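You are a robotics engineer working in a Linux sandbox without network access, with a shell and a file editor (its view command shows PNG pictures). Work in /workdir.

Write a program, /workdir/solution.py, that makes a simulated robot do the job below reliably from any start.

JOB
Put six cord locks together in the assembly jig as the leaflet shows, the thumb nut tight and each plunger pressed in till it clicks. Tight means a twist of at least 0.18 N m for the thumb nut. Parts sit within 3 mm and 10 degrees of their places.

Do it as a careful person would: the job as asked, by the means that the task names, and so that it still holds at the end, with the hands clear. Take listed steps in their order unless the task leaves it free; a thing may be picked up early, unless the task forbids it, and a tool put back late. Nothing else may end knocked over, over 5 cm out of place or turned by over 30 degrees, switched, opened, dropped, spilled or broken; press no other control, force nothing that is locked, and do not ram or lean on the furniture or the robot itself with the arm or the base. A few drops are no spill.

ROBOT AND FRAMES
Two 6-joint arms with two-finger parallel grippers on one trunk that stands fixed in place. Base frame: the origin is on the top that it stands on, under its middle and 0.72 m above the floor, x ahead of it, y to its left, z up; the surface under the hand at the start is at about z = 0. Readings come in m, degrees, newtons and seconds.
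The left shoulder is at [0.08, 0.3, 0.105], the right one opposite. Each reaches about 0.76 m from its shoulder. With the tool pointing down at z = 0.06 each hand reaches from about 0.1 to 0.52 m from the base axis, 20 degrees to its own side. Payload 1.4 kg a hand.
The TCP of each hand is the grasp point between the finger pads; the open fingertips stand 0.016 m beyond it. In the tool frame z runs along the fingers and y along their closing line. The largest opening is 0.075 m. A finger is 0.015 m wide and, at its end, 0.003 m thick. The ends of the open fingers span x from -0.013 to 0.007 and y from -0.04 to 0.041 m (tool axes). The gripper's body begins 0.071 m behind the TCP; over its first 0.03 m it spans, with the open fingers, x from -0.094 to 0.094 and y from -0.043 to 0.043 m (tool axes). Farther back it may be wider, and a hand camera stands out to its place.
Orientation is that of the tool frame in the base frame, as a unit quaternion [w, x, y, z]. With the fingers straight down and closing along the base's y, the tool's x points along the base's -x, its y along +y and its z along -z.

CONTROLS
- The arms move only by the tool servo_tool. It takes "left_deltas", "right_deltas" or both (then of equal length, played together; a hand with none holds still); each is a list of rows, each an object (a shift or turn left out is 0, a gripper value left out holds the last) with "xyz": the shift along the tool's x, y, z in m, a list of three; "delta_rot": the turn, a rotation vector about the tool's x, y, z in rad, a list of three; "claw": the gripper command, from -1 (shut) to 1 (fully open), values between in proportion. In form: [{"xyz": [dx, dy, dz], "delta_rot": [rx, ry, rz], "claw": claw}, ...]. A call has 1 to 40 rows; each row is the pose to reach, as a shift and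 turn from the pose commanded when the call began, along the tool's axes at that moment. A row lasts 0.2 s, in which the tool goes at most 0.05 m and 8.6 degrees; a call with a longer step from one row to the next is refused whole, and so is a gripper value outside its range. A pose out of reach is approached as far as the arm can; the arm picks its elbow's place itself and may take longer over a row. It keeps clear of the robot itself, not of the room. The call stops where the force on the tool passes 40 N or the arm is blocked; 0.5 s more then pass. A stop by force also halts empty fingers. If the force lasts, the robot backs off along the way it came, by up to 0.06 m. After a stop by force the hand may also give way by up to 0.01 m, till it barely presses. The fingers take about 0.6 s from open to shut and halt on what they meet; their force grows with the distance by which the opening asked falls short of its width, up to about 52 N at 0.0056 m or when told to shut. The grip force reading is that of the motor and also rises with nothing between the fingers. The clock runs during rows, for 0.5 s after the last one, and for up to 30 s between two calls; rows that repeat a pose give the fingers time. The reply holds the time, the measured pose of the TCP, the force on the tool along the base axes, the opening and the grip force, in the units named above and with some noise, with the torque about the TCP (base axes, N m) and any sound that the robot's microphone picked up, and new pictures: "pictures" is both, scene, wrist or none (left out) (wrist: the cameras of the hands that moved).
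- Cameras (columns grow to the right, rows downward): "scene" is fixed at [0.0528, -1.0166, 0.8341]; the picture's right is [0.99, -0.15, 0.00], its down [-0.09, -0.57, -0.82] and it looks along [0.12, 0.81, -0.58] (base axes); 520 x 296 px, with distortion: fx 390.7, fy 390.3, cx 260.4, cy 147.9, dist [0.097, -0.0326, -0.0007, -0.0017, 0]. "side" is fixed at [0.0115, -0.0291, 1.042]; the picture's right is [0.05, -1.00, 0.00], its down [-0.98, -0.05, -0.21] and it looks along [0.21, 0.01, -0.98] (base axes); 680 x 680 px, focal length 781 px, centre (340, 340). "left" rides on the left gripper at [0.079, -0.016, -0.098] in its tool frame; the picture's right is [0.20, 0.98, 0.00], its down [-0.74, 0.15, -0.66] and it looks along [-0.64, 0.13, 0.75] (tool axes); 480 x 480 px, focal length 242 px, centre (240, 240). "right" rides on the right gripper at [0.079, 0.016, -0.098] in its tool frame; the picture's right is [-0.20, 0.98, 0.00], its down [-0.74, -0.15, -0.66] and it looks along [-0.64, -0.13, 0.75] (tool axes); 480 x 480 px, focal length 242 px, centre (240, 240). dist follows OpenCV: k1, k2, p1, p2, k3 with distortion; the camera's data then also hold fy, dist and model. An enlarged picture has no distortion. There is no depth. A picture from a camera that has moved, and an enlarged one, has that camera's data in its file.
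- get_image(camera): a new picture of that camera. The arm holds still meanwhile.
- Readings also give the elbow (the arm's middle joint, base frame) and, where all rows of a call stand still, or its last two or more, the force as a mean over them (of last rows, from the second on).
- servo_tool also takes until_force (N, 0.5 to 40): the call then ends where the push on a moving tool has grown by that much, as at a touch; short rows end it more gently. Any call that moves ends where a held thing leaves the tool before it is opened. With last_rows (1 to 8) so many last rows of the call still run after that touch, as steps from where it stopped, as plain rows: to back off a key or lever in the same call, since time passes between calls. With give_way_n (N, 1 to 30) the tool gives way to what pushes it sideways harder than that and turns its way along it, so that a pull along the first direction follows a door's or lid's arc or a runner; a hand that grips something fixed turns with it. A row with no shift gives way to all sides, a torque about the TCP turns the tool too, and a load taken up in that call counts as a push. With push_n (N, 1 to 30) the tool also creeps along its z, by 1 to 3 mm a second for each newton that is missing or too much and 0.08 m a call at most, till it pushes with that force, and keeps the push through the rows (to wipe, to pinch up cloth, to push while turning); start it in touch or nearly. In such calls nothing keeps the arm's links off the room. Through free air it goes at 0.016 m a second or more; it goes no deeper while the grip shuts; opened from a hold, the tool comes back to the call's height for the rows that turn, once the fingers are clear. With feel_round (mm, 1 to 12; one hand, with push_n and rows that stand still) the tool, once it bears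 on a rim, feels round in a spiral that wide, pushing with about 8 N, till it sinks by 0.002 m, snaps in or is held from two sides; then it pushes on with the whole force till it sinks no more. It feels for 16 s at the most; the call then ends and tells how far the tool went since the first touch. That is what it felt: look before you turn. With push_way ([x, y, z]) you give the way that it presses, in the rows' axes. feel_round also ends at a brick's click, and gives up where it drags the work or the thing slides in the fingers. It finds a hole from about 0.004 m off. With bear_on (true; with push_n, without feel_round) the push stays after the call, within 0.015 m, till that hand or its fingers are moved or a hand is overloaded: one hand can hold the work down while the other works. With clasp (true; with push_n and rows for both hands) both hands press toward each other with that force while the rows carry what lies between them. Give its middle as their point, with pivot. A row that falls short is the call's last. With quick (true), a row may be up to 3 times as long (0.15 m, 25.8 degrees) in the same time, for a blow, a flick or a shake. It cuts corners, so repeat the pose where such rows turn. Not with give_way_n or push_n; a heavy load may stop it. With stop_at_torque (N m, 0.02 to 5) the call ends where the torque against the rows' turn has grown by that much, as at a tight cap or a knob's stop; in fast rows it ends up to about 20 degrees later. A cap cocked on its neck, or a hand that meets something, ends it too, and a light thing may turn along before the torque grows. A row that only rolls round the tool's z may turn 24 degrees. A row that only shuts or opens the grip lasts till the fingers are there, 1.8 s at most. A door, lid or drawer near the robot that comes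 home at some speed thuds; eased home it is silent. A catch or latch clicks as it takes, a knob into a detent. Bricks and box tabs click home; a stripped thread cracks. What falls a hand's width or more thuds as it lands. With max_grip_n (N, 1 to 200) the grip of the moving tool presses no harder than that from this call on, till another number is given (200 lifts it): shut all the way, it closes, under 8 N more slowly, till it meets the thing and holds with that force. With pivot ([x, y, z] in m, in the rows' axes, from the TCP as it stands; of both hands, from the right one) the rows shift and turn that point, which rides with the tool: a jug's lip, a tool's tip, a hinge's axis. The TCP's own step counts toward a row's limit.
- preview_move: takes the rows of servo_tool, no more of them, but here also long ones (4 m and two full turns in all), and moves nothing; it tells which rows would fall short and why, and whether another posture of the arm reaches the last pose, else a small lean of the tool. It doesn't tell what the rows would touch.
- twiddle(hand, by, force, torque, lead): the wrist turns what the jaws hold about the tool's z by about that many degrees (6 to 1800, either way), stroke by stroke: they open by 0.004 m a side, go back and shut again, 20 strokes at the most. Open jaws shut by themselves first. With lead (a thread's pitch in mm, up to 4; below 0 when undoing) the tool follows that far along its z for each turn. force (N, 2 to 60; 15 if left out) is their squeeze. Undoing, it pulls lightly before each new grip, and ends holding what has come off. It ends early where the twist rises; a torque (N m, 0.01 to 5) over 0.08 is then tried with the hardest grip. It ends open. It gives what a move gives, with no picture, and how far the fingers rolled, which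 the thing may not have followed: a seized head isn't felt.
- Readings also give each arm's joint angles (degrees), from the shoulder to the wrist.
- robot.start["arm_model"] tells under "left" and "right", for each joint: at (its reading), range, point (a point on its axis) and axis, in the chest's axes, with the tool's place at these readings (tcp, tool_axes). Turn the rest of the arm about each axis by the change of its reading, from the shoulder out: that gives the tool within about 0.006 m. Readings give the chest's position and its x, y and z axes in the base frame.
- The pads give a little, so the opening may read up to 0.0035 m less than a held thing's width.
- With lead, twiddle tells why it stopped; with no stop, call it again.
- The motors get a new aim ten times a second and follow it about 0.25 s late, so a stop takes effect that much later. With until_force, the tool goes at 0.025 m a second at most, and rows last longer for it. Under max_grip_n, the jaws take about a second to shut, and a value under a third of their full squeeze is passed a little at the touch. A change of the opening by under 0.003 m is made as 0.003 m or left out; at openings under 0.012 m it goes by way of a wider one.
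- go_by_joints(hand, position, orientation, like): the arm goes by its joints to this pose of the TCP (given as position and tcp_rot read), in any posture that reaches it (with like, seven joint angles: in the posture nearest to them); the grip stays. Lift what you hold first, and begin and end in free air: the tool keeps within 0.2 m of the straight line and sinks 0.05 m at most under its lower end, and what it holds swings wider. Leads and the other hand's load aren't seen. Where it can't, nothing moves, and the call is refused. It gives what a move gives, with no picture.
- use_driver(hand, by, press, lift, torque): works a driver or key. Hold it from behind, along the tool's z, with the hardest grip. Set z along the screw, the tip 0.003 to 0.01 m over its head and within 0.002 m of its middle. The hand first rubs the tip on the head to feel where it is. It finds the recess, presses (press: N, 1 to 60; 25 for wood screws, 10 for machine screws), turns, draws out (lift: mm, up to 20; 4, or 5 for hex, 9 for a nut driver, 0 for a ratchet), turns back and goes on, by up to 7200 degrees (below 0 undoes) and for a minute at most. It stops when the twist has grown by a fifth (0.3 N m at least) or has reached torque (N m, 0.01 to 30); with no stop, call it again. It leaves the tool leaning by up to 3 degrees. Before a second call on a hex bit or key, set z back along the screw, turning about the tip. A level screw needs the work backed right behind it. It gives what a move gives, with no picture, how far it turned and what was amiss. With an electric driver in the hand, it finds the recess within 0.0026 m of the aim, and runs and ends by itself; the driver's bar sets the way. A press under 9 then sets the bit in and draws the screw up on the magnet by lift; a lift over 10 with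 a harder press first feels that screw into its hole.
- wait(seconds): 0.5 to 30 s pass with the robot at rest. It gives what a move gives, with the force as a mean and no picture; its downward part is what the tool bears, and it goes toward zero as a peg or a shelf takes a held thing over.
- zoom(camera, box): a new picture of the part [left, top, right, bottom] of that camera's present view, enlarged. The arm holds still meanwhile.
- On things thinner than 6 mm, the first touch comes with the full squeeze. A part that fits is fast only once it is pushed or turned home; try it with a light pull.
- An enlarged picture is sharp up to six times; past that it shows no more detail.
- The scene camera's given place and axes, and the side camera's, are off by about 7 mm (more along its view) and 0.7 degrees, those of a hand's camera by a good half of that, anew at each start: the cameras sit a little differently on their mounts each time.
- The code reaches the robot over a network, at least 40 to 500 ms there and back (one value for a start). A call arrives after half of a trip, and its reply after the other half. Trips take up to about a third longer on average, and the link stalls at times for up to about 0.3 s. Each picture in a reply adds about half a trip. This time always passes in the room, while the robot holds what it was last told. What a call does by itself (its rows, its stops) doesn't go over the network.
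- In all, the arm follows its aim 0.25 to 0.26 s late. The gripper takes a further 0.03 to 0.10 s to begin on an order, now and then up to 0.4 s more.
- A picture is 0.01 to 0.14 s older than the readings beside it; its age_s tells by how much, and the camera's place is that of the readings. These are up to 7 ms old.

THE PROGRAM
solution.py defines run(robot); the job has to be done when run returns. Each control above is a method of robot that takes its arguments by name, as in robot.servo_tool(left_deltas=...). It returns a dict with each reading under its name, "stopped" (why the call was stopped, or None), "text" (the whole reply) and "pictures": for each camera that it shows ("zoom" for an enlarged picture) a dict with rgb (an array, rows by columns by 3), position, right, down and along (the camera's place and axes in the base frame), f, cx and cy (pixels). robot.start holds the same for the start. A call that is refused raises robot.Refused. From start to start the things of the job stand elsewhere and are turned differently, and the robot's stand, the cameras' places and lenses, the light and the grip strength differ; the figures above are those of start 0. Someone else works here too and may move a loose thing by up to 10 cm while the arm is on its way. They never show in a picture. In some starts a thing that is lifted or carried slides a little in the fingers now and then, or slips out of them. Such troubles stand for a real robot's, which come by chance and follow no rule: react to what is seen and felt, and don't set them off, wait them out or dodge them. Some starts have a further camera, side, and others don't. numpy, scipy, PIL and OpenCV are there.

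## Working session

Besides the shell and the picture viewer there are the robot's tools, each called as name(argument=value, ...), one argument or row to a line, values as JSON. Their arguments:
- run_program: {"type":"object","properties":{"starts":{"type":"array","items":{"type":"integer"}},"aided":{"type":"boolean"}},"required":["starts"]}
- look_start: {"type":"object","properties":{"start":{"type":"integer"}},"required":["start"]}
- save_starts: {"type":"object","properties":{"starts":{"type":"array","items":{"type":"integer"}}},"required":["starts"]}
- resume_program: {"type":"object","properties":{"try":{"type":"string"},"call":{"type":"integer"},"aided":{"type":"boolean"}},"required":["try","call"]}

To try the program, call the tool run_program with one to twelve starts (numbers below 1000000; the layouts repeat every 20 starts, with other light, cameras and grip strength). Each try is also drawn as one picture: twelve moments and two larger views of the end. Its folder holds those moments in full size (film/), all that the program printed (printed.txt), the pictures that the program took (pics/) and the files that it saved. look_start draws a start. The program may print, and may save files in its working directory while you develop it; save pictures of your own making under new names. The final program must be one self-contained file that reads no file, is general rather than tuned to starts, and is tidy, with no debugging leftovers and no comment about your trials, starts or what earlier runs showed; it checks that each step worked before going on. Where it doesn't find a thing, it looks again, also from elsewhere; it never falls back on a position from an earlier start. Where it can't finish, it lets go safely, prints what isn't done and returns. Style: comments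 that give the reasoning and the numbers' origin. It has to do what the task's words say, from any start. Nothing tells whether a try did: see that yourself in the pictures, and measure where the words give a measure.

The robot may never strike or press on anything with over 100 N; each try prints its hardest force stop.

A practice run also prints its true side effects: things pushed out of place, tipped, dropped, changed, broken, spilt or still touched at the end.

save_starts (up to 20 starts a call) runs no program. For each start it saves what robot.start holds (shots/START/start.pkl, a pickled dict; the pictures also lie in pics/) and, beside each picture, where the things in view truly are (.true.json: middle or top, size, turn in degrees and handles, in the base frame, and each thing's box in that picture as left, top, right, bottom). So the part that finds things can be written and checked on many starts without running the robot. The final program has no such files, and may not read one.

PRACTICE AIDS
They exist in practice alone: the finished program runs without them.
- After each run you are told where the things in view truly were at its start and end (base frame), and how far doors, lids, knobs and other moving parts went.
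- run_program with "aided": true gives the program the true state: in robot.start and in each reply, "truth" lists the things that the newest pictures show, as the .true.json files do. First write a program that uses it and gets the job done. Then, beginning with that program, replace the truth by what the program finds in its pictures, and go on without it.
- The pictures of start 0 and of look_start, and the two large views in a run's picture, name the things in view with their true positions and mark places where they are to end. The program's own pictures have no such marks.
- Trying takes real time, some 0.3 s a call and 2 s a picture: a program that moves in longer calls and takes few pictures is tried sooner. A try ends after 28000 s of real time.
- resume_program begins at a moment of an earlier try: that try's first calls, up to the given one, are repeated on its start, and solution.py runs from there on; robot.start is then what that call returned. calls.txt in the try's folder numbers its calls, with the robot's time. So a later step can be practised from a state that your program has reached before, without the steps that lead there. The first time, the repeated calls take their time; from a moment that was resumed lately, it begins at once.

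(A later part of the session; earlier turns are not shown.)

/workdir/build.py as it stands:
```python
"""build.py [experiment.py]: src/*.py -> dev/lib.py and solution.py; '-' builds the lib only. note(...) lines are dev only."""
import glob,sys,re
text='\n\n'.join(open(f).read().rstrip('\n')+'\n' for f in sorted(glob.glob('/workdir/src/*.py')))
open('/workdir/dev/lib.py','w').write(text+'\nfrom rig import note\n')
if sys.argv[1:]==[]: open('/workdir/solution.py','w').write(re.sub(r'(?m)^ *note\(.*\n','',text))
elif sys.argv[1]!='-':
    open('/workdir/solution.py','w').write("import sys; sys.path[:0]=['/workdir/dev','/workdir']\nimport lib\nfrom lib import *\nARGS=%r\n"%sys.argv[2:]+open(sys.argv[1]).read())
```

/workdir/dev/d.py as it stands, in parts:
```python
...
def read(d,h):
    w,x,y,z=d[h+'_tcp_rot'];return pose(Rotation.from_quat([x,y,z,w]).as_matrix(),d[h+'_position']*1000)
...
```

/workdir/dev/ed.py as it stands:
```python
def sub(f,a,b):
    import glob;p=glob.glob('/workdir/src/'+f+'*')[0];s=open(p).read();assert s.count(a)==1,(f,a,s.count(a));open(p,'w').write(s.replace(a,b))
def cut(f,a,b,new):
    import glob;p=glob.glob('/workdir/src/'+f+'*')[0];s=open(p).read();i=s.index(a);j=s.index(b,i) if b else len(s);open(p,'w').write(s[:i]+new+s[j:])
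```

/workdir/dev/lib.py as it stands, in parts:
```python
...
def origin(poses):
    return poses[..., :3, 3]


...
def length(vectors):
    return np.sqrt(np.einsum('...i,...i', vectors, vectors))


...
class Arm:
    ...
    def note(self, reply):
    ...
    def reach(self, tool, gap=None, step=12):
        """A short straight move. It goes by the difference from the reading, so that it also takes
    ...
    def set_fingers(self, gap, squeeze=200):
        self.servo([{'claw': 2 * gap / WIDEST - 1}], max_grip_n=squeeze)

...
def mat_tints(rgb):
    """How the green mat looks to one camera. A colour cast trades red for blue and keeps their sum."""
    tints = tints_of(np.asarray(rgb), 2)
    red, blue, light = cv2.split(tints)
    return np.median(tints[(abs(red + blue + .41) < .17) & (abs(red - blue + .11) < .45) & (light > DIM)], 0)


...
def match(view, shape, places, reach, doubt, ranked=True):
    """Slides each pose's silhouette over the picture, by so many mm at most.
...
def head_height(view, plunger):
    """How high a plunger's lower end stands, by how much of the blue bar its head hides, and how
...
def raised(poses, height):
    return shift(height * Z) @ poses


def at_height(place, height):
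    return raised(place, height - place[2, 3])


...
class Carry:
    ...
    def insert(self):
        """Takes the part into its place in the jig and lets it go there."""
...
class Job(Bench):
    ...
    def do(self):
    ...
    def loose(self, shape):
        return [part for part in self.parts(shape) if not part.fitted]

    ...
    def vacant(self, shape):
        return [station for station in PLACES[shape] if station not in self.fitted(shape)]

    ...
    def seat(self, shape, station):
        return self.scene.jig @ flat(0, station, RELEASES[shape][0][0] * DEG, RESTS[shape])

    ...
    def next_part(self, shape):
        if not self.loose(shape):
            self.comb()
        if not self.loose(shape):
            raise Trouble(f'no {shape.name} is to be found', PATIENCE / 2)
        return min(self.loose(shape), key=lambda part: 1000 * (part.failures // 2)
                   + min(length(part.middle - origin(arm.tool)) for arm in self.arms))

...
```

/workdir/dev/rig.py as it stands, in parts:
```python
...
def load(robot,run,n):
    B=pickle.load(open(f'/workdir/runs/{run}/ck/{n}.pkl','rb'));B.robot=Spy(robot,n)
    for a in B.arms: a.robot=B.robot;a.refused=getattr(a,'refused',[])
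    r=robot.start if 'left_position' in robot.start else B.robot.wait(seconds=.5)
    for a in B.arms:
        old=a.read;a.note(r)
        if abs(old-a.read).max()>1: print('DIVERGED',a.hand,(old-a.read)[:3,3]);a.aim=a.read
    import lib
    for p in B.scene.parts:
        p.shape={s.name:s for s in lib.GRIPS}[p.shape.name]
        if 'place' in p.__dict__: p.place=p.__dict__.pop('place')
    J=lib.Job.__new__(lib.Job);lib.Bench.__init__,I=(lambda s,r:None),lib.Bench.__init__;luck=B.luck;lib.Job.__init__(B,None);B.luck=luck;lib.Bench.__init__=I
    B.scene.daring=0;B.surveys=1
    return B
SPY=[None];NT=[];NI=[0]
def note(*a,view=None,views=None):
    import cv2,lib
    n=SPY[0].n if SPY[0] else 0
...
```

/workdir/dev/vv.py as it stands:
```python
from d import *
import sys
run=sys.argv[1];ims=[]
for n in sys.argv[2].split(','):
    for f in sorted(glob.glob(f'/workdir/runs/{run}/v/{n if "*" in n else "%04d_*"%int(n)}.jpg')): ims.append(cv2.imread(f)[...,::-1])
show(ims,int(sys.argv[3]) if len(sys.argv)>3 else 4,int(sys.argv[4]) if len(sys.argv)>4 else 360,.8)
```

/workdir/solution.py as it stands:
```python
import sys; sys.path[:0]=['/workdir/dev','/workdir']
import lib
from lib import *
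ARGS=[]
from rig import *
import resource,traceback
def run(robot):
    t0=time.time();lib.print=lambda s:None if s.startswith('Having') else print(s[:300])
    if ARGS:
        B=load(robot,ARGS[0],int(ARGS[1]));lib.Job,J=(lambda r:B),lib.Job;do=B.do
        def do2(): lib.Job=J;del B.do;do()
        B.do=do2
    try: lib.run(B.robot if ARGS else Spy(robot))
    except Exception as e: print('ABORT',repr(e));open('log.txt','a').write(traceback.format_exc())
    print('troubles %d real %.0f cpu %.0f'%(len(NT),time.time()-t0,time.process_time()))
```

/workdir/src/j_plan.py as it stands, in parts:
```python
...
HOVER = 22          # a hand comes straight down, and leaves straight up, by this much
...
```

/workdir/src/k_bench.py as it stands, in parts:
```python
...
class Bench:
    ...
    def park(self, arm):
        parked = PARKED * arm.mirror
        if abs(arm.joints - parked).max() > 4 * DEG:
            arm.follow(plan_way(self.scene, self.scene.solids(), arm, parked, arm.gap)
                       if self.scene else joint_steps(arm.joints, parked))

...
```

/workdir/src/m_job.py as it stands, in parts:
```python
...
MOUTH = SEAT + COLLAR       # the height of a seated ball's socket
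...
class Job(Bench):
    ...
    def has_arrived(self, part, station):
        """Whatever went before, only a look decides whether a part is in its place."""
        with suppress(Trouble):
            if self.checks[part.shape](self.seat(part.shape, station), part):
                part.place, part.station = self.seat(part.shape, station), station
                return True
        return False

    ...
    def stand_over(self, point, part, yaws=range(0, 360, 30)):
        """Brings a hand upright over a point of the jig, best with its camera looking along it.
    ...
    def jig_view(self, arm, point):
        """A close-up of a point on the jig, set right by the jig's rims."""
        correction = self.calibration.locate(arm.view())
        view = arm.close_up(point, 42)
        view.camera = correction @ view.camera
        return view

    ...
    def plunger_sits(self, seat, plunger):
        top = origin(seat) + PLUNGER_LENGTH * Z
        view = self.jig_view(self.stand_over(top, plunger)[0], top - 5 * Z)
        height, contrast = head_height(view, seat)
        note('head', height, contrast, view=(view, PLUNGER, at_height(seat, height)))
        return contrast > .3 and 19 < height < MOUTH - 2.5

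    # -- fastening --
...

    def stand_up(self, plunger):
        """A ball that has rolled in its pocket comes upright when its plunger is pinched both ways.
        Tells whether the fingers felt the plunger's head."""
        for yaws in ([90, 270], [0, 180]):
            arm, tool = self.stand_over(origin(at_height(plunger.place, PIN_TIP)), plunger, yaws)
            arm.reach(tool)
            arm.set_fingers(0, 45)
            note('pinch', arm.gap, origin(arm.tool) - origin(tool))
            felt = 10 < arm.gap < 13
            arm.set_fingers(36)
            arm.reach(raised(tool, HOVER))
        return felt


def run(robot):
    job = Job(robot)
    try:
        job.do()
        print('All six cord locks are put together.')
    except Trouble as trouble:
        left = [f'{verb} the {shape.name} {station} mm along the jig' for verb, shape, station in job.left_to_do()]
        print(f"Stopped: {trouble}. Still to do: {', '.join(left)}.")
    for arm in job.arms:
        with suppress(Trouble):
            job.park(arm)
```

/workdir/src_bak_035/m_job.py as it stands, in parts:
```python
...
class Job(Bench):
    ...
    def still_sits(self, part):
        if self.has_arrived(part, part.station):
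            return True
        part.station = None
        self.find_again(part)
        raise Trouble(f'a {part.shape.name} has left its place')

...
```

```bash
cd /workdir && cat src/l_hands.py
```

```text
# ---------------------------------------------------------------------------------------------
# Picking up, carrying, lining up, letting go
# ---------------------------------------------------------------------------------------------

DOUBT = 3       # a hand knows its place to about 1.5 mm sideways and 0.5 mm in height
SQUEEZE = {BALL: 20, BAR: 30, NUT: 40, SPRING: 10, PLUNGER: 25}     # N
# How deep a part is in its place when it is let go, and how much too high it may be by then.
ENTRY = {BALL: (6, 5), BAR: (16, 3.5), NUT: (7, 3.5), SPRING: (4.5, 2), PLUNGER: (6, 2.5)}
STIFFNESS = 3       # N for each mm that a hand is pushed off its aim


def raised(poses, height):
    return shift(height * Z) @ poses


def at_height(place, height):
    return raised(place, height - place[2, 3])


def bounding_balls(shape):
    if shape is BAR:
        return np.vstack([beads([x, -133, -5.5], [x, 133, -5.5], 6.5) for x in (-12.5, 0, 12.5)])
    return np.r_[shape.middle, length(shape.points - shape.middle).max()][None]


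class Carry:
    """One hand taking one part from where it lies to where a move lets it go."""

    def __init__(self, bench, part, move):
        self.bench, self.part, self.move = bench, part, move
        self.scene, self.arm, self.shape = bench.scene, move.arm, part.shape
        self.held = None        # the part's pose in the tool's frame
        self.picked_at = None
        self.arm.heard_click = False
        self.offset = np.eye(4)     # what the jig's rims show the hand's reading to be off by

    def opening(self, tool):
        """A gap that shares the room fairly between the part and its neighbours."""
        solids = self.scene.solids([self.part])
        spares = np.arange(3, 13)
        rooms = [self.scene.room(moved(tool, fingers(self.move.width + s)), solids) for s in spares]
        return self.move.width + spares[np.argmax(np.minimum(rooms, spares / 2) + spares / 50)]

    def picture(self, place):
        if self.shape is BAR:
            return self.arm.view()
        return self.arm.close_up(carry(place, self.shape.middle)[0], 42)

    def track(self):
        """Finds the part again below the open hand."""
        view, place = self.picture(self.part.place), self.part.place
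        score, place = (1, place) if self.shape is BAR else match(view, self.shape, [place], 7, DOUBT)[0]
        share, place = settled(view, self.shape, place, DOUBT)
        note('track', score, share, origin(place) - origin(self.part.place), view=(view, self.shape, place))
        if score > .42 and share > .3:
            self.part.place = place
        elif self.scene.sight_room(self.part.middle, view.camera) > 2:     # else something hides it
            raise Trouble(f"the {self.shape.name} isn't where it was")

    def home_in(self, height, within):
        """Backlash swallows part of a small move, so the hand looks again after each."""
        for _ in range(4):
            self.track()
            tool = raised(self.part.place @ self.move.grip, height)
            if length((origin(tool) - origin(self.arm.tool))[:2]) < within:
                break
            self.arm.reach(tool)

    def pick(self):
        arm, part, grip = self.arm, self.part, self.move.grip
        self.bench.travel(arm, arm.joints_for(raised(part.place @ grip, HOVER)), self.opening(part.place @ grip))
        self.home_in(HOVER - 4, 1.2)
        arm.reach(raised(part.place @ grip, 2.5), step=8)
        arm.settle(part.place @ grip, .8)
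        self.home_in(0, 1.2)
        note('down', origin(arm.tool) - origin(part.place @ grip))
        held = inverse(arm.tool) @ part.place
        arm.set_fingers(0, SQUEEZE[self.shape])
        self.held = shift(Y * (inverse(grip) - held)[1, 3]) @ held      # the fingers centre it
        self.check_hold()
        self.picked_at = arm.tool
        arm.reach(raised(arm.tool, HOVER))
        self.check_hold()

    def check_hold(self):
        """For a move to a free spot any hold will do."""
        if self.arm.gap < 3 or self.move.last and not -4 < self.arm.gap - self.move.width < 2.5:
            raise Trouble(f"the fingers don't have the {self.shape.name}")

    def fit_hold(self, view, place):
        if self.shape is not BAR:
            place = match(view, self.shape, [place], 4, DOUBT)[0][1]
        spread = [.05, .05, .01] if self.shape is NUT else [1.5, 4, 4]    # the nut's tilt hardly shows
        fit = refine_any_spin if self.move.last else refine
        return fit(view, self.shape, place, spread, DOUBT, view.tool[:3, :3])

    def see_hold(self):
        """Measures how the part sits in the fingers."""
        self.check_hold()
        view = self.picture(self.arm.tool @ self.held)
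        place = view.tool @ self.held
        if self.shape is SPRING:
            # A small lean hardly shows, so another one than before has to match clearly better.
            leans = turn(view.tool[:3, 1], np.array([0, -8, 8, -16, 16, -26, 26]) * DEG, origin(place))
            share, place = max(match(view, SPRING, leans @ place, 4, DOUBT),
                               key=lambda found: found[0] - .25 * tilt_of(inverse(place) @ found[1]))
        else:
            swings = turn(view.tool[:3, 1], np.arange(-90, 91, 15) * DEG, carry(place, HEAD * Z)[0]) @ place
            share, place = self.fit_hold(view, place)
            if self.shape is PLUNGER and share < .6:    # a knock swings it about its round head
                share, place = max((self.fit_hold(view, swing) for swing in swings), key=lambda fit: fit[0])
        note('hold', self.arm.gap, share, carry(inverse(view.tool) @ place - self.held, self.shape.middle)[0], rotation_vector(inverse(view.tool) @ place @ inverse(self.held)) / DEG, view=(view, self.shape, place))
        if share < .3:
            raise Trouble(f'the {self.shape.name} has slid in the fingers')
        self.held = inverse(view.tool) @ place

    def go_over(self, place):
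        load = moved(self.held, bounding_balls(self.shape))
        self.bench.travel(self.arm, self.arm.joints_for(self.tool_for(place)), None, load, [self.part])
        self.check_hold()

    def approach(self, place):
        """Goes to a pose over the jig and measures the hold. A spring or a plunger is measured
        just beside the jig, where neither the bar nor a dark ball lies behind it in the picture."""
        if self.shape not in (SPRING, PLUNGER):
            self.go_over(place)
            self.see_hold()
            return
        stops = shift(np.outer([-45, 45, 0], self.scene.jig[:3, 0])) @ place
        joints = self.arm.joints_for(stops @ inverse(self.held))
        room = arm_room(self.scene, self.scene.solids([self.part]), self.arm, joints, self.arm.gap)
        self.go_over(stops[np.argmax(room.round())])
        self.see_hold()
        if tilt_of(self.held) < 145 * DEG:
            raise Trouble(f'the {self.shape.name} has swung in the fingers')
        self.go_over(place)

    @property
    def place(self):
        return self.offset @ self.arm.tool @ self.held

    def tool_for(self, place):
        """The hand rights a part that sits askew in the fingers, as far as its joints and the bench allow."""
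        planned = pose(inverse(self.move.grip)[:3, :3], origin(self.held))
        holds = np.concatenate([[self.held], between(self.held, planned, 6)])
        tools = inverse(self.offset) @ place @ inverse(holds)
        room = np.minimum(joint_room(self.arm.joints_for(tools)) / DEG - 2.5, headroom(tools))
        return tools[np.minimum(room, 0).argmax()]

    def line_up(self, place):
        """Brings the held part to a pose over the jig, going by the jig's rims in the picture.
        A short last step leaves the joints as they will be on the way down."""
        self.arm.reach(self.tool_for(raised(place, 2)))
        for attempt in range(7):
            self.arm.close_in(self.tool_for(place), max(attempt - 1, 0))
            self.offset = self.bench.calibration.locate(self.arm.view())
            off = origin(self.place) - origin(place)
            note('line', off, rotation_vector(self.place @ inverse(place)) / DEG)
            if length(off[:2]) < .6 and abs(off[2]) < 2:
                break
        self.check_hold()

    def is_at(self, place, slack, free_force):
        """A hand that presses has given way by more than its joints show, so the force counts too."""
        off = origin(self.place) - origin(place)
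        note('at', off, self.arm.force - free_force)
        return length(off[:2]) < 2 and off[2] + (self.arm.force - free_force) / STIFFNESS < slack

    def insert(self):
        """Takes the part into its place in the jig and lets it go there."""
        arm, goal, (depth, slack) = self.arm, self.move.release, ENTRY[self.shape]
        for attempt in range(1 if self.shape is NUT else 4):    # a nut that jams tips in the fingers
            self.approach(raised(goal, max(HOVER, depth + 14)))
            self.line_up(raised(goal, depth + 3))
            free_force = arm.force
            # Many small steps shake a part off a rim; the aim lies a little too low, to press.
            arm.send(arm.joints_for(between(arm.tool, raised(self.tool_for(goal), -1.5), 10)))
            if attempt > 1 and not self.is_at(goal, slack, free_force):
                arm.servo([{}] * 3, push_n=8, feel_round=2, push_way=(-arm.tool[2, :3]).tolist())
                arm.aim, free_force = arm.read, arm.force
                note('feel', arm.reply['text'].split('chest axes')[-1].replace('\n', '|'))
            if self.shape in (BALL, NUT):
                self.see_hold()
            if self.is_at(goal, slack, free_force):
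                self.let_go()
                return
            arm.reach(raised(arm.tool, HOVER))
        raise Trouble(f"the {self.shape.name} doesn't go in")

    def let_go(self):
        self.part.place, self.held = self.place, None
        self.arm.set_fingers(max(self.opening(self.arm.tool), self.arm.gap + 4))
        self.arm.reach(raised(self.arm.tool, HOVER))

    def set_down(self):
        self.go_over(raised(self.move.release, HOVER))
        with suppress(Trouble):
            self.see_hold()
        tool = self.tool_for(self.move.release)
        lowest = carry(tool @ self.held, self.shape.points)[:, 2].min()
        tool = raised(tool, max(.2 - lowest, -headroom(tool[None])[0]))
        with suppress(Trouble):
            for height in (6, 3, 1.5, 0):
                self.arm.reach(raised(tool, height), step=8)
                if self.arm.lag[2] < -2.5:      # it has touched down early
                    self.arm.ease()
                    break
        self.let_go()

    def give_up(self):
        """Frees the hand. What it has lifted and still holds goes back to where it came from."""
        if self.held is None:
            self.arm.reach(raised(self.arm.tool, HOVER))
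            return
        if self.picked_at is not None and self.arm.gap > 3:
            with suppress(Trouble):
                self.arm.reach(raised(self.arm.tool, HOVER))
                self.go_over(raised(self.picked_at, HOVER) @ self.held)
                self.arm.reach(raised(self.picked_at, 2), step=4)
        self.let_go()
```

```bash
cd /workdir && grep -n " head " runs/04*/log.txt runs/036*/log.txt | awk '$4<.47'; W=150 ./lg 044_start234 1095 1140 | grep -v lag; cd dev; python3 vv.py 044_start228 '1085*,1087*' 2 480; cp ../v/a.png ../v/b.png
```

```text
runs/041_start212/log.txt:28:1336 head 26.50 0.25
runs/042_start220/log.txt:635:1058 head 20.50 0.07
runs/042_start220/log.txt:722:1179 head 24.00 0.46
runs/042_start236/log.txt:527:864 head 20.50 0.37
runs/044_start224/log.txt:625:990 head 18.00 0.11
runs/044_start224/log.txt:839:1269 head 22.75 0.44
runs/044_start228/log.txt:711:1085 head 21.00 0.26
runs/044_start228/log.txt:785:1226 head 20.25 0.15
runs/044_start234/log.txt:758:1130 head 18.00 0.14
runs/044_start234/log.txt:816:1275 head 18.00 0.15
runs/044_start234/log.txt:836:1315 head 18.00 0.14
runs/044_start234/log.txt:856:1356 head 18.00 0.14
runs/044_start234/log.txt:875:1394 head 18.00 0.14
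runs/044_start234/log.txt:894:1433 head 18.00 0.13
runs/044_start234/log.txt:909:1465 head 18.00 0.13
runs/044_start234/log.txt:926:1501 head 18.00 0.13
runs/044_start234/log.txt:949:1547 head 18.00 0.17
runs/044_start234/log.txt:968:1585 head 18.00 0.15
runs/044_start234/log.txt:986:1622 head 18.00 0.15
runs/036_start212/log.txt:768:1259 head 19.00 0.04
runs/036_start217/log.txt:717:1131 head 22.75 0.45
runs/036_start219/log.txt:508:783 head 22.50 0.38
1096 line [1.23 0.8 0.57] [0.07 -0.14 -0.06]
1098 line [0.91 0.89 -0.73] [0.05 -0.18 0.31]
1100 line [0.15 1.95 -1.44] [0.27 -0.14 0.22]
1102 line [0.65 1.29 -0.57] [0.06 -0.12 0.18]
1104 line [0.43 0.35 0.25] [0.03 -0.08 0.07]
1105 at [0.08 3.12 2.87] 11.50
1108 hold 11.40 0.96 [-0.03 0.03 -0. ] [0.21 1.02 0.09]
1112 line [-1.25 -1.26 -0.89] [-0.01 0.08 -0.38]
1114 line [-0.05 -1.04 0.48] [-0.19 0.07 -0.36]
1116 line [0.4 -0.62 0.46] [-0.11 -0.02 -0.37]
1118 line [0.08 0.98 0.14] [0.05 0.17 -0.05]
1120 line [0.41 0.74 0.34] [-0.11 0.01 0.07]
1122 line [0.31 0.75 0.34] [-0.11 0.01 0.07]
1124 line [-0.05 0.82 -0.84] [0.05 0.13 -0.01]
1125 at [-1.76 0.53 0.54] 1.10
1130 head 18.00 0.14
```

View /workdir/v/b.png

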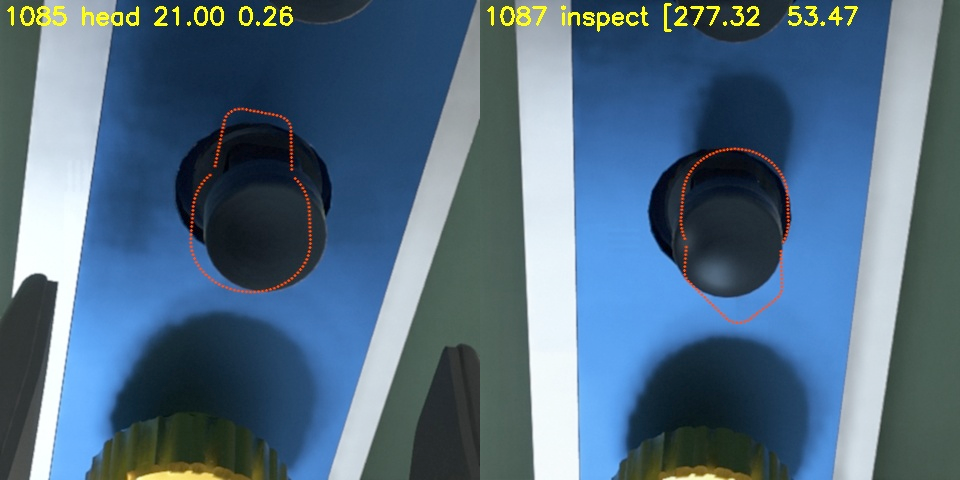

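```bash
cd /workdir && python3 - <<'E'
import sys; sys.path.insert(0,'dev')
from ed import sub,cut
sub('m_',"""        with suppress(Trouble):
            if self.has_arrived(part, part.station) or part.shape is PLUNGER and self.stand_up(part):
                return True
""","""        if self.has_arrived(part, part.station):
            return True
""")
sub('m_',"""        top = origin(seat) + PLUNGER_LENGTH * Z
        view = self.jig_view(self.stand_over(top, plunger)[0], top - 5 * Z)
        height, contrast = head_height(view, seat)
        note('head', height, contrast, view=(view, PLUNGER, at_height(seat, height)))
        return contrast > .3 and 19 < height < MOUTH - 2.5
""","""        \"\"\"A head that doesn't show clearly in its place may only be leaning, so the fingers feel for it.\"\"\"
        def look():
            top = origin(seat) + PLUNGER_LENGTH * Z
            view = self.jig_view(self.stand_over(top, plunger)[0], top - 5 * Z)
            note('head', *head_height(view, seat), view=(view, PLUNGER, at_height(seat, head_height(view, seat)[0])))
            return head_height(view, seat)

        height, contrast = look()
        return (contrast > .4 and 19 < height < MOUTH - 4
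                or self.stand_up(seat, plunger) and look()[0] < MOUTH - 2.5)

    def stand_up(self, seat, plunger):
        \"\"\"A ball that has rolled in its pocket comes upright when its plunger is pinched both ways.
        Tells whether the fingers felt the plunger's round head both times.\"\"\"
        def pinch(yaws):
            arm, tool = self.stand_over(origin(at_height(seat, PIN_TIP)), plunger, yaws)
            arm.reach(tool)
            arm.set_fingers(0, 45)
            note('pinch', arm.gap, origin(arm.tool) - origin(tool))
            felt = 10 < arm.gap < 13
            arm.set_fingers(36)
            arm.reach(raised(tool, HOVER))
            return felt

        return pinch([90, 270]) and pinch([0, 180])
""")
s=open('src/m_job.py').read()
a=s.index("\n    def stand_up(self, plunger):");b=s.index("\n\ndef run(robot)")
open('src/m_job.py','w').write(s[:a]+s[b:])
E
tail -32 src/m_job.py; grep -h pinch runs/*/log.txt | head -20; cat exp/full.py; ls runs/044_start228/ck runs/044_start234/ck | tr '\n' ' '; cat src/j_plan.py
```

```text
        """Presses on a plunger with the shut fingertips, a little harder each time, till it clicks.
        It lets off if the plunger leans away, before its ball can roll over."""
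        arm, tool = self.stand_over(origin(plunger.place) + PLUNGER_LENGTH * Z, plunger)
        arm.set_fingers(0, 20)
        tool = inverse(self.calibration.locate(arm.view())) @ tool
        arm.settle(raised(tool, 5), 1)
        arm.heard_click, aim = False, raised(tool, -3)
        for force in range(0, 37, 3):
            joints = arm.joints_for(aim)
            arm.send((joints - force * give_under_push(joints))[None])
            drift = carry(arm.tool - tool, TIP * Z)[0] * [1, 1, 0]
            note('press', force, carry(arm.tool - tool, TIP * Z)[0], arm.force, arm.heard_click)
            if arm.heard_click or arm.stopped or length(drift) > 3.5:
                break
            aim = shift(-drift) @ aim
        arm.send(arm.joints_for(np.array([tool, raised(tool, 14)])))
        plunger.fast = arm.heard_click
        if not plunger.fast:
            raise Trouble("the plunger hasn't clicked", 2)


def run(robot):
    job = Job(robot)
    try:
        job.do()
        print('All six cord locks are put together.')
    except Trouble as trouble:
        left = [f'{verb} the {shape.name} {station} mm along the jig' for verb, shape, station in job.left_to_do()]
        print(f"Stopped: {trouble}. Still to do: {', '.join(left)}.")
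    for arm in job.arms:
        with suppress(Trouble):
            job.park(arm)
1276 pinch 11.20 [ 0.01 -0.65  0.58]
1281 pinch 11.20 [ 0.03 -0.35  0.46]
1307 pinch 11.20 [-0.29 -0.96 -0.42]
1312 pinch 11.60 [-0.68 -0.13  0.61]
1339 pinch 11.20 [-0.1   0.36 -0.46]
1344 pinch 11.20 [-0.57  0.34  0.07]
from rig import *
import resource,traceback
def run(robot):
    t0=time.time();lib.print=lambda s:None if s.startswith('Having') else print(s[:300])
    if ARGS:
        B=load(robot,ARGS[0],int(ARGS[1]));lib.Job,J=(lambda r:B),lib.Job;do=B.do
        def do2(): lib.Job=J;del B.do;do()
        B.do=do2
    try: lib.run(B.robot if ARGS else Spy(robot))
    except Exception as e: print('ABORT',repr(e));open('log.txt','a').write(traceback.format_exc())
    print('troubles %d real %.0f cpu %.0f'%(len(NT),time.time()-t0,time.process_time()))
runs/044_start228/ck: 1008.pkl 1047.pkl 1180.pkl 1204.pkl 123.pkl 1258.pkl 1286.pkl 1304.pkl 153.pkl 185.pkl 219.pkl 252.pkl 288.pkl 311.pkl 359.pkl 383.pkl 487.pkl 514.pkl 542.pkl 575.pkl 605.pkl 629.pkl 668.pkl 694.pkl 717.pkl 743.pkl 757.pkl 787.pkl 816.pkl 833.pkl 856.pkl 884.pkl 900.pkl 926.pkl 968.pkl 983.pkl  runs/044_start234/ck: 1005.pkl 1023.pkl 1048.pkl 1080.pkl 1238.pkl 133.pkl 1653.pkl 166.pkl 1682.pkl 1710.pkl 1726.pkl 1751.pkl 1788.pkl 1802.pkl 203.pkl 231.pkl 262.pkl 302.pkl 341.pkl 385.pkl 412.pkl 525.pkl 555.pkl 588.pkl 631.pkl 674.pkl 707.pkl 752.pkl 783.pkl 815.pkl 844.pkl 859.pkl 889.pkl 925.pkl 942.pkl 969.pkl # ---------------------------------------------------------------------------------------------
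# Planning: ways, viewpoints, grasps
# ---------------------------------------------------------------------------------------------

NO_LOAD = np.zeros((0, 4))


def arm_room(scene, solids, arm, joints, gap, load=NO_LOAD):
    """The room that the whole arm and its load have in each posture; -99 where it is out of reach."""
    room = np.full(len(joints), -99.)
    possible = joint_room(joints) > 2 * DEG
    if possible.any():
        joints = joints[possible]
        hand = np.vstack([fingers(gap), palm(), camera_stalk(arm.side), load])
        balls = np.concatenate([moved(arm.tool_at(joints), hand), arm_balls(arm, joints)[2]], -2)
        room[possible] = np.minimum(scene.room(balls, solids), 2 * body_room(arm, joints) - 10)
    return room


def plan_way(scene, solids, arm, goal, gap, load=NO_LOAD):
    """The lowest clear way to a posture: up by the shoulder, across, and down again.
    What is carried low doesn't bounce far if it slips."""
    if joint_room(goal) <= 2 * DEG:
        raise Trouble(f"the {arm.hand} arm can't get there")
    start, ways = np.clip(arm.joints, LOWEST + 2.1 * DEG, HIGHEST - 2.1 * DEG), []
    at_ends = arm_room(scene, solids, arm, np.array([start, goal]), gap, load).min()
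    drawn_in = np.r_[(start[0] + goal[0]) / 2, PARKED[1:5], (start[5] + goal[5]) / 2]
    for detour, lift in itertools.product(([], [drawn_in], [PARKED * arm.mirror]), (0, 3, 6, 10, 15, 22)):
        rise = np.eye(6)[1] * -lift * DEG
        stops = [start] + ([start + rise] + detour + [goal + rise] if lift else detour) + [goal]
        way = np.vstack([joint_steps(a, b) for a, b in zip(stops, stops[1:])])
        fine = np.linspace(way[:-1], way[1:], 4, endpoint=False).reshape(-1, 6)
        rooms = arm_room(scene, solids, arm, fine, gap, load)
        if rooms.min() < np.clip(at_ends - 1, 4, 10):
            ways.append((rooms, way))
        elif arm.allows(way):
            return way
    for rooms, way in sorted(ways, key=lambda entry: np.exp(-entry[0] / 2).sum()):     # the least tight
        if rooms.min() > min(at_ends - 3, 2) and arm.allows(way):
            return way
    raise Trouble(f'the {arm.hand} arm has no clear way')


def sight_cost(scene, cameras, point, side):
    """How poor a view of a point is: far, with things between, or not from the side that is asked
    for (a direction; None for any steep one)."""
    rays = origin(cameras) - point
    slant = np.arccos(unit(rays) @ (Z if side is None else side)) / DEG
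    cost = length(rays) / 30 + (np.maximum(slant - 15, 0) / 5 if side is None else slant / 3)
    return cost + 8 * ramp(scene.sight_room(point, cameras), 6, -2)


def plan_look(scene, arms, point, side):
    """The arm and posture for a close and open view of a point."""
    yaw, lean, pitch, ahead, below = grid(np.arange(0, 360, 20) * DEG, np.array([0, 15, 30]) * DEG,
                                          [0, -25 * DEG], [45, 0], [62, 85, 112])
    choices = []
    for arm in arms:
        outward = unit(np.cross(point - origin(arm.foot), Z))
        tools = (shift(point) @ turn(outward, lean) @ turn(Z, yaw) @ turn(Y, pitch) @ TOOL_DOWN
                 @ shift(-np.c_[ahead, 0 * ahead, below]))
        joints = arm.joints_for(tools)
        cost = sight_cost(scene, tools @ arm.mount(), point, side) + abs(joints - arm.joints).max(1)
        choices += [(c, arm, j) for c, j in zip(cost, joints) if joint_room(j) > 3 * DEG]
    solids = scene.solids()
    for _, arm, joints in sorted(choices, key=lambda choice: choice[0]):
        if arm_room(scene, solids, arm, joints[None], WIDEST)[0] >= 10:
            return arm, joints
    raise Trouble('no hand gets a view there')


HOVER = 22          # a hand comes straight down, and leaves straight up, by this much
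LEAST_SPARE = 5     # open fingers stand at least this much wider than the part
REGRASP = 6         # what setting a part down on the way costs, in the units of hand_cost


class Grips:
    """Every way to pinch a part: the tool's pose in the part's frame, the width, how poor it is."""

    def __init__(self, shape, rests, *pinches):
        self.rests = rests      # how it may be set down on the way, upright first
        tools, costs = [], []
        for frames, pitches, offsets, depth, cost in pinches:
            # The fingers close along a frame's y and reach past its origin by the depth.
            index, pitch, flip, offset = grid(range(len(frames)), pitches, [0, np.pi], offsets)
            tools.append(np.array(frames)[index] @ turn(Y, pitch * DEG) @ turn(Z, flip) @ TOOL_DOWN
                         @ shift(np.outer(-offset, X) + (depth - TIP) * Z))
            costs.append(cost + abs(offset - offsets[0]) / 6)
        self.tools, self.costs = np.vstack(tools), np.concatenate(costs)
        self.widths = np.ptp(self.tools[:, :3, 1] @ shape.points.T, axis=1).round()


def spun(height, *spins):
    return [flat(0, 0, spin * DEG, height) for spin in spins]


ALL_ROUND, ALL_SPINS = range(0, 360, 3), range(0, 180, 15)
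UPRIGHT, END_TO_END = np.eye(4), turn(X, 90 * DEG)
GRIPS = {
    BALL: Grips(BALL, [UPRIGHT, *turn(X, [90 * DEG, -90 * DEG])],
                (spun(0, 0), range(-24, 25, 3), [0, -3, 3], 0, 0),      # by its flats
                (spun(0, 0), ALL_ROUND, [0, -3, 3], 3, 0),
                (spun(0, 45, 68, 90, 112, 135), ALL_ROUND, [0, -3, 3], 3.5, 2),
                ([END_TO_END], range(0, 360, 15), [0], 4, 2)),
    PLUNGER: Grips(PLUNGER, [UPRIGHT, *turn(Y, [84 * DEG, -84 * DEG]), *turn(X, [79 * DEG, -79 * DEG])],
                   (spun(HEAD, 0, 90), ALL_ROUND, [0, -3.5, 3.5], 3, 0),    # by its head
                   (spun(HEAD, 30, 60, 120, 150), [0], [0], 3, 2),
                   ([shift(10.6 * Z) @ END_TO_END], range(0, 360, 15), [0], 3, 4)),
    SPRING: Grips(SPRING, [UPRIGHT, *turn(Y, [90 * DEG, -90 * DEG])],
                  (spun(3.2, *ALL_SPINS), range(-30, 31, 6), [2, -2], 1.8, 0),
                  (spun(3, 0) + spun(0, 0), ALL_ROUND, [0, -4.5, 4.5], 1.6, 1),
                  ([END_TO_END], range(0, 360, 15), [0], 2, 4)),
    NUT: Grips(NUT, [UPRIGHT, *turn(Y, [90 * DEG, -90 * DEG])],
               (spun(11, *ALL_SPINS), range(-24, 25, 6), [0], 4, 0),
               (spun(11, 0, 90), ALL_ROUND, [0], 4, 1)),
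    BAR: Grips(BAR, [UPRIGHT], *[([flat(0, y, 90 * DEG, -4)], range(-24, 25, 6), [0], 3.5, abs(y) / 8)
                                 for y in range(-45, 46, 15)])}


def rough_grips(part, luck):
    """Pinches from above, leaning any way, that will do to get a part out of an awkward place."""
    level = pose(part.place[:3, :3].T, part.shape.middle) @ np.array(spun(0, *ALL_SPINS))
    grips = Grips(part.shape, [pose(part.place[:3, :3])],
                  *[(level @ turn(X, lean * DEG), range(-30, 31, 15), [0, -4, 4], depth, abs(lean) / 8 + 3 - depth)
                    for lean in np.arange(-24, 25, 8) + luck.uniform(-4, 4) for depth in (3, 1.5, 0)])
    grips.costs += (grips.widths - grips.widths.min()) / 2      # the fingers turn a part to its narrow side
    return grips


# One pick and one release. 'last' tells that the release is the part's place in the jig.
Move = namedtuple('Move', 'cost arm grip width release last')


def headroom(tools):
    """How far the hand could sink before the fingertips are 1.2 mm, or its body 5 mm, off the bench."""
    balls = np.vstack([fingers(20), palm(), camera_stalk(1), camera_stalk(-1)])
    return (tools[:, 2, :3] @ balls[:, :3].T - 7 / 6 * balls[:, 3]).min(1) + tools[:, 2, 3] - 1


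def hand_cost(scene, solids, arm, tools, widths):
    """How awkward it is to pick or release in these poses; infinite where it can't be done."""
    costs = np.full(len(tools), np.inf)
    down = np.flatnonzero(tools[:, 2, 2] < -.5)
    down = down[headroom(tools[down]) > -.5]
    for width in np.unique(widths[down]):
        some = down[widths[down] == width]
        joints = arm.joints_for(tools[some])
        slack = np.minimum(joint_room(joints), joint_room(arm.joints_for(shift(HOVER * Z) @ tools[some])))
        some, joints, slack = (values[slack > 3 * DEG] for values in (some, joints, slack))
        room = np.minimum(arm_room(scene, solids, arm, joints, width + LEAST_SPARE),
                          scene.room(moved(tools[some], fingers(width)), solids) + 1)
        costs[some] = np.where(room > .5, 12 / np.maximum(room, .5) + 10 * DEG / slack, np.inf)
    return costs


def gentle_releases(shape, rest, grips):
    """How to set a part down at the origin with each grip: its pose when let go, and the cost.
    Where the hand would meet the bench, the part is left leaning a little, or a little above it."""
    leans = np.array([0, -5, 5, -10, 10, -15, 15])
    places, costs = [], []
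    for lean in leans:
        turns = pose((rest @ grips @ turn(Y, lean * DEG) @ inverse(grips))[:, :3, :3])
        place = laid_down(shape, turns, np.zeros(3), .3)
        drop = np.maximum(.5 - headroom(place @ grips), 0)
        places.append(shift(np.outer(drop, Z)) @ place)
        costs.append((lean / 5) ** 2 + (drop / 1.5) ** 2 + 100 * abs((rest @ grips)[:, 2, 1]) ** 2)
    best = np.argmin(costs, 0), np.arange(len(grips))
    return np.array(places)[best], np.array(costs)[best]


class Transfer:
    """Plans how one part gets to its place, if need be by way of free spots on the bench."""

    def __init__(self, scene, arms, part, goals, luck):
        self.scene, self.arms, self.part, self.luck = scene, arms, part, luck
        self.solids, self.grips, scene.daring = scene.solids([part]), GRIPS[part.shape], 0
        self.spots = scene.free_spots(self.solids, [origin(arm.foot) for arm in arms])
        self.endings = {arm: self.best_endings(arm, goals) for arm in arms}

    def cost(self, arm, places, chosen):
        tools = places @ self.grips.tools[chosen]
        costs = hand_cost(self.scene, self.solids, arm, tools, self.grips.widths[chosen])
        # After failures the choice is shaken up, so that the same thing isn't tried for ever.
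        return costs + 1 + tools[:, 2, 2] + self.part.failures * self.luck.random(len(costs))

    def pick_cost(self, arm, place, chosen):
        """For picking up, it also counts whether the hand's camera sees the part, and from above."""
        costs = self.cost(arm, place, chosen) + self.grips.costs[chosen]
        if (possible := np.isfinite(costs)).any():
            cameras = place @ self.grips.tools[chosen][possible] @ arm.mount()
            middle = carry(place, self.part.shape.middle)[0]
            costs[possible] += (8 * ramp(self.scene.sight_room(middle, cameras), 4, -1)
                                + 6 * ramp(unit(origin(cameras) - middle)[:, 2], .55, .25))
        return costs

    def best_endings(self, arm, goals):
        """For each grip, the best of the goals (pairs of pose and cost) and what it costs."""
        shape, slant = self.part.shape, 180 - tilt_of(self.grips.tools) / DEG
        costs = np.full((len(goals), len(slant)), np.inf)
        for row, (goal, cost) in zip(costs, goals):
            # Closing across the jig, the camera looks along it and sees both its long rims.
            askew = abs(self.grips.tools[:, :3, 1] @ goal[:3, :3].T @ self.scene.jig[:3, 1])
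            chosen = np.flatnonzero((slant < (1 if shape is NUT else 25))
                                    & (askew < (.3 if shape in (NUT, SPRING) else 2)))
            row[chosen] = cost + self.cost(arm, goal, chosen) + (slant / 6 + 3 * askew)[chosen]
        return np.array([goal for goal, _ in goals])[costs.argmin(0)], costs.min(0)

    def direct_moves(self, place):
        grips = self.grips
        for arm, (goals, endings) in self.endings.items():
            chosen = np.flatnonzero(np.isfinite(endings))
            costs = self.pick_cost(arm, place, chosen) + endings[chosen]
            if np.isfinite(costs).any():
                k = chosen[costs.argmin()]
                yield Move(costs.min(), arm, grips.tools[k], grips.widths[k], goals[k], True)

    def staging_moves(self, place, rests):
        """Moves that set the part down elsewhere, each with the pose it will come to rest in."""
        grips, shape = self.grips, self.part.shape
        spot, yaw = grid(range(len(self.spots)), np.arange(0, 360, 30) * DEG)
        stages = flat(*self.spots[spot, :2].T, yaw)
        for arm in self.arms:
            picks = self.pick_cost(arm, place, slice(None))
            chosen = np.flatnonzero(np.isfinite(picks))
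            for rest in rests if len(chosen) else ():
                releases, costs = gentle_releases(shape, rest, grips.tools[chosen])
                costs += picks[chosen]
                for k in [k for k in np.argsort(costs)[:4] if costs[k] < 30]:
                    totals = (costs[k] + self.cost(arm, stages @ releases[k], np.full(len(stages), chosen[k]))
                              + length(origin(stages) - origin(place)) / 400)
                    for n in np.flatnonzero(np.isfinite(totals)):
                        yield (Move(totals[n] + REGRASP, arm, grips.tools[chosen[k]], grips.widths[chosen[k]],
                                    stages[n] @ releases[k], False),
                               stages[n] @ laid_down(shape, rest[None], np.zeros(3), 0)[0])

    def first_moves(self, place, stops):
        """Moves that begin a way with so many stops, each with the cost of the whole way."""
        if stops == 0:
            return list(self.direct_moves(place))
        options = self.staging_moves(place, self.grips.rests[:1] if stops == 1 else self.grips.rests)
        moves, tried = [], []
        for move, resting in sorted(options, key=lambda option: option[0].cost):
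            if not any(np.allclose(resting, other, atol=.6) for other in tried):
                tried.append(resting)
                if onward := [later.cost for later in self.first_moves(resting, stops - 1)]:
                    moves.append(move._replace(cost=move.cost + min(onward)))
            if len(moves) == 4 or len(tried) == 40 // stops:
                break
        return moves

    def rough_moves(self):
        """If nothing else helps, the margins shrink: the soft wrist lets the fingers brush past what
        is beside the part, and the palm is 20 mm narrower than its balls, so it fits between the stands."""
        for self.scene.daring in (0, 6, 12, 12):
            self.grips = rough_grips(self.part, self.luck)
            if moves := [move for move, _ in self.staging_moves(self.part.place, self.grips.rests)]:
                return moves
            self.solids[:, 3:6] = np.maximum(self.solids[:, 3:6] - .8, 0)
        return []

    def lies_free(self):
        return min(beside(self.solids, self.part.middle).min(), self.scene.off_tall_things(self.part.middle) - 30) > 25

    def plan(self):
        moves = []
        for stops in range(3):
            moves += self.first_moves(self.part.place, stops)
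            if any(move.cost < 16 * (stops + 1) for move in moves):
                break
        if not moves or self.part.failures > 2 and not self.lies_free() and self.luck.random() < .4:
            moves = self.rough_moves() or moves
        if not moves:
            raise Trouble(f'no hand can get at the {self.part.shape.name}')
        return min(moves, key=lambda move: move.cost)
```

```bash
cd /workdir && python3 - <<'E'
s=open('dev/rig.py').read()
s=s.replace("    B.scene.daring=0;B.surveys=1\n","""    B.scene.daring=0;B.surveys=1
    import cv2
    for a in B.arms:
        if not hasattr(a,'mat'): a.mat=lib.mat_tints(cv2.imread(f'/workdir/runs/{run}/pics/000_{a.hand}.png')[...,::-1])
""")
open('dev/rig.py','w').write(s)
E
python3 build.py exp/full.py 044_start234 1080
```

```text
(no output)
```

resume_program(
  try="044_start234",
  call=1080,
)

```text
start 234: the program ran to its end; ended at 2065 s after 208 calls; force stops 0; side effects: none; picture: runs/045_start234/film.png
truly, at the start (base frame, m): keeper bar middle [0.438, 0.184, 0.006], turned -89.0 degrees; cord lock ball middle [0.49, 0.199, 0.01], turned 130.0 degrees; cord lock ball middle [0.387, 0.033, 0.01], turned 85.0 degrees; small spring middle [0.474, -0.097, 0.005], turned 37.0 degrees; cord lock ball middle [0.241, 0.244, 0.01], turned 178.0 degrees; cord lock ball middle [0.16, -0.01, 0.01], turned 82.0 degrees; small spring middle [0.208, 0.173, 0.005], turned 72.0 degrees; cord lock ball middle [0.495, 0.074, 0.01], turned 149.0 degrees; small spring middle [0.277, -0.124, 0.01], turned -23.0 degrees; cord lock ball middle [0.297, 0.259, 0.01], turned -169.0 degrees; small spring middle [0.212, -0.086, 0.005], turned -5.0 degrees; thumb nut middle [0.134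, -0.144, 0.008], turned 137.0 degrees; loose plunger middle [0.309, -0.03, 0.006], turned 162.0 degrees; loose plunger middle [0.47, -0.185, 0.006], turned -9.0 degrees; loose plunger middle [0.444, -0.005, 0.006], turned -149.0 degrees; loose plunger middle [0.21, -0.146, 0.006], turned -152.0 degrees
truly, at the end (base frame, m): keeper bar middle [0.27, 0.023, 0.024], turned 90.0 degrees; cord lock ball middle [0.27, -0.082, 0.019], turned 89.0 degrees; cord lock ball middle [0.27, 0.064, 0.019], turned 90.0 degrees; small spring middle [0.27, 0.064, 0.016], turned -15.0 degrees; cord lock ball middle [0.27, 0.096, 0.019], turned 88.0 degrees; cord lock ball middle [0.27, -0.018, 0.019], turned 90.0 degrees; small spring middle [0.27, 0.128, 0.016], turned 57.0 degrees; cord lock ball middle [0.27, -0.05, 0.019], turned 90.0 degrees; small spring middle [0.27, -0.05, 0.016], turned -10.0 degrees; cord lock ball middle [0.27, 0.128, 0.019], turned 91.0 degrees; small spring middle [0.269, -0.082, 0.016], turned -76.0 degrees; thumb nut middle [0.27, 0.023, 0.038], turned 150.0 degrees; loose plunger middle [0.27, 0.064, 0.032], turned -90.0 degrees; loose plunger middle [0.27, -0.082, 0.032], turned -91.0 degrees; loose plunger middle [0.27, -0.018, 0.032], turned -90.0 degrees; loose plunger middle [0.27, -0.05, 0.032], turned 92.0 degrees
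DIVERGED left [-0.1 -0.1  1.1]
All six cord locks are put together.
troubles 0 real 298 cpu 16
```

```bash
cd /workdir; grep -E "head|pinch|TROUB| at " runs/045_start234/log.txt; python3 build.py exp/full.py 044_start228 1047
```

```text
1107 at [-0.42 -0.76  1.25] 2.40
1112 head 23.00 0.73
1127 head 21.50 0.71
1178 at [0.81 0.65 2.52] 10.80
1196 at [-0.29 -0.56 -0.91] -0.40
1201 head 22.00 0.84
1218 head 21.75 0.77
1264 at [-0.29  0.01 -1.68] 0.70
1269 head 23.00 0.67
1287 head 22.00 0.67
```

```bash
cd /workdir && cat > exp/lean.py <<'E'
from rig import *
def run(robot):
    B=load(robot,'044_start228',1047);B.robot.n=1085
    p=B.next_part(lib.PLUNGER)
    import re
    l=[l for l in open('/workdir/runs/044_start228/log.txt') if re.match('104[78] move',l)][-1]
    m=np.array(l.split('[')[1].split(']')[0].split(),float)
    p=min(B.loose(lib.PLUNGER),key=lambda p:lib.length(p.middle-m))
    st=min(B.vacant(lib.PLUNGER),key=lambda s:lib.length(lib.origin(B.seat(lib.PLUNGER,s))[:2]-[277,53]))
    print('arrived',B.has_arrived(p,st))
    B.do();print('done',len(NT))
    for a in B.arms: B.park(a)
E
python3 build.py exp/lean.py
```

```text
(no output)
```

resume_program(
  try="044_start228",
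  call=1085,
)

```text
start 228: the program ran to its end; ended at 1679 s after 127 calls; force stops 0; side effects: none; picture: runs/046_start228/film.png
truly, at the start (base frame, m): keeper bar middle [0.431, 0.173, 0.006], turned -94.0 degrees; cord lock ball middle [0.288, 0.272, 0.01], turned 92.0 degrees; cord lock ball middle [0.491, 0.153, 0.01], turned -6.0 degrees; cord lock ball middle [0.352, 0.294, 0.01], turned 133.0 degrees; small spring middle [0.48, 0.044, 0.005], turned -123.0 degrees; cord lock ball middle [0.323, -0.101, 0.01], turned 74.0 degrees; small spring middle [0.497, -0.021, 0.005], turned 152.0 degrees; cord lock ball middle [0.186, -0.143, 0.01], turned 135.0 degrees; small spring middle [0.496, -0.174, 0.005], turned -9.0 degrees; cord lock ball middle [0.307, 0.09, 0.01], turned -131.0 degrees; small spring middle [0.379, 0.036, 0.005], turned -39.0 degrees; thumb nut middle [0.109, -0.139, 0.008], turned 117.0 degrees; loose plunger middle [0.298, 0.202, 0.006], turned 172.0 degrees; loose plunger middle [0.453, 0.008, 0.006], turned -166.0 degrees; loose plunger middle [0.247, -0.168, 0.006], turned -1.0 degrees; loose plunger middle [0.187, 0.035, 0.006], turned -120.0 degrees
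truly, at the end (base frame, m): keeper bar middle [0.27, 0.022, 0.024], turned 90.0 degrees; cord lock ball middle [0.27, -0.019, 0.019], turned -89.0 degrees; cord lock ball middle [0.27, 0.063, 0.019], turned 89.0 degrees; small spring middle [0.27, 0.096, 0.016], turned 45.0 degrees; cord lock ball middle [0.27, -0.083, 0.019], turned 90.0 degrees; small spring middle [0.27, -0.051, 0.016], turned 100.0 degrees; cord lock ball middle [0.27, -0.051, 0.019], turned -89.0 degrees; small spring middle [0.27, 0.129, 0.016], turned 5.0 degrees; cord lock ball middle [0.27, 0.095, 0.019], turned 91.0 degrees; small spring middle [0.27, -0.018, 0.016], turned -40.0 degrees; thumb nut middle [0.27, 0.022, 0.038], turned 142.0 degrees; loose plunger middle [0.27, 0.127, 0.032], turned 90.0 degrees; loose plunger middle [0.27, -0.019, 0.032], turned -89.0 degrees; loose plunger middle [0.27, -0.083, 0.032], turned 90.0 degrees; loose plunger middle [0.27, 0.095, 0.032], turned -89.0 degrees; loose plunger middle [0.27, 0.063, 0.032], turned 88.0 degrees
DIVERGED left [-24.1 155.8  -7.2]
arrived True
done 0
```

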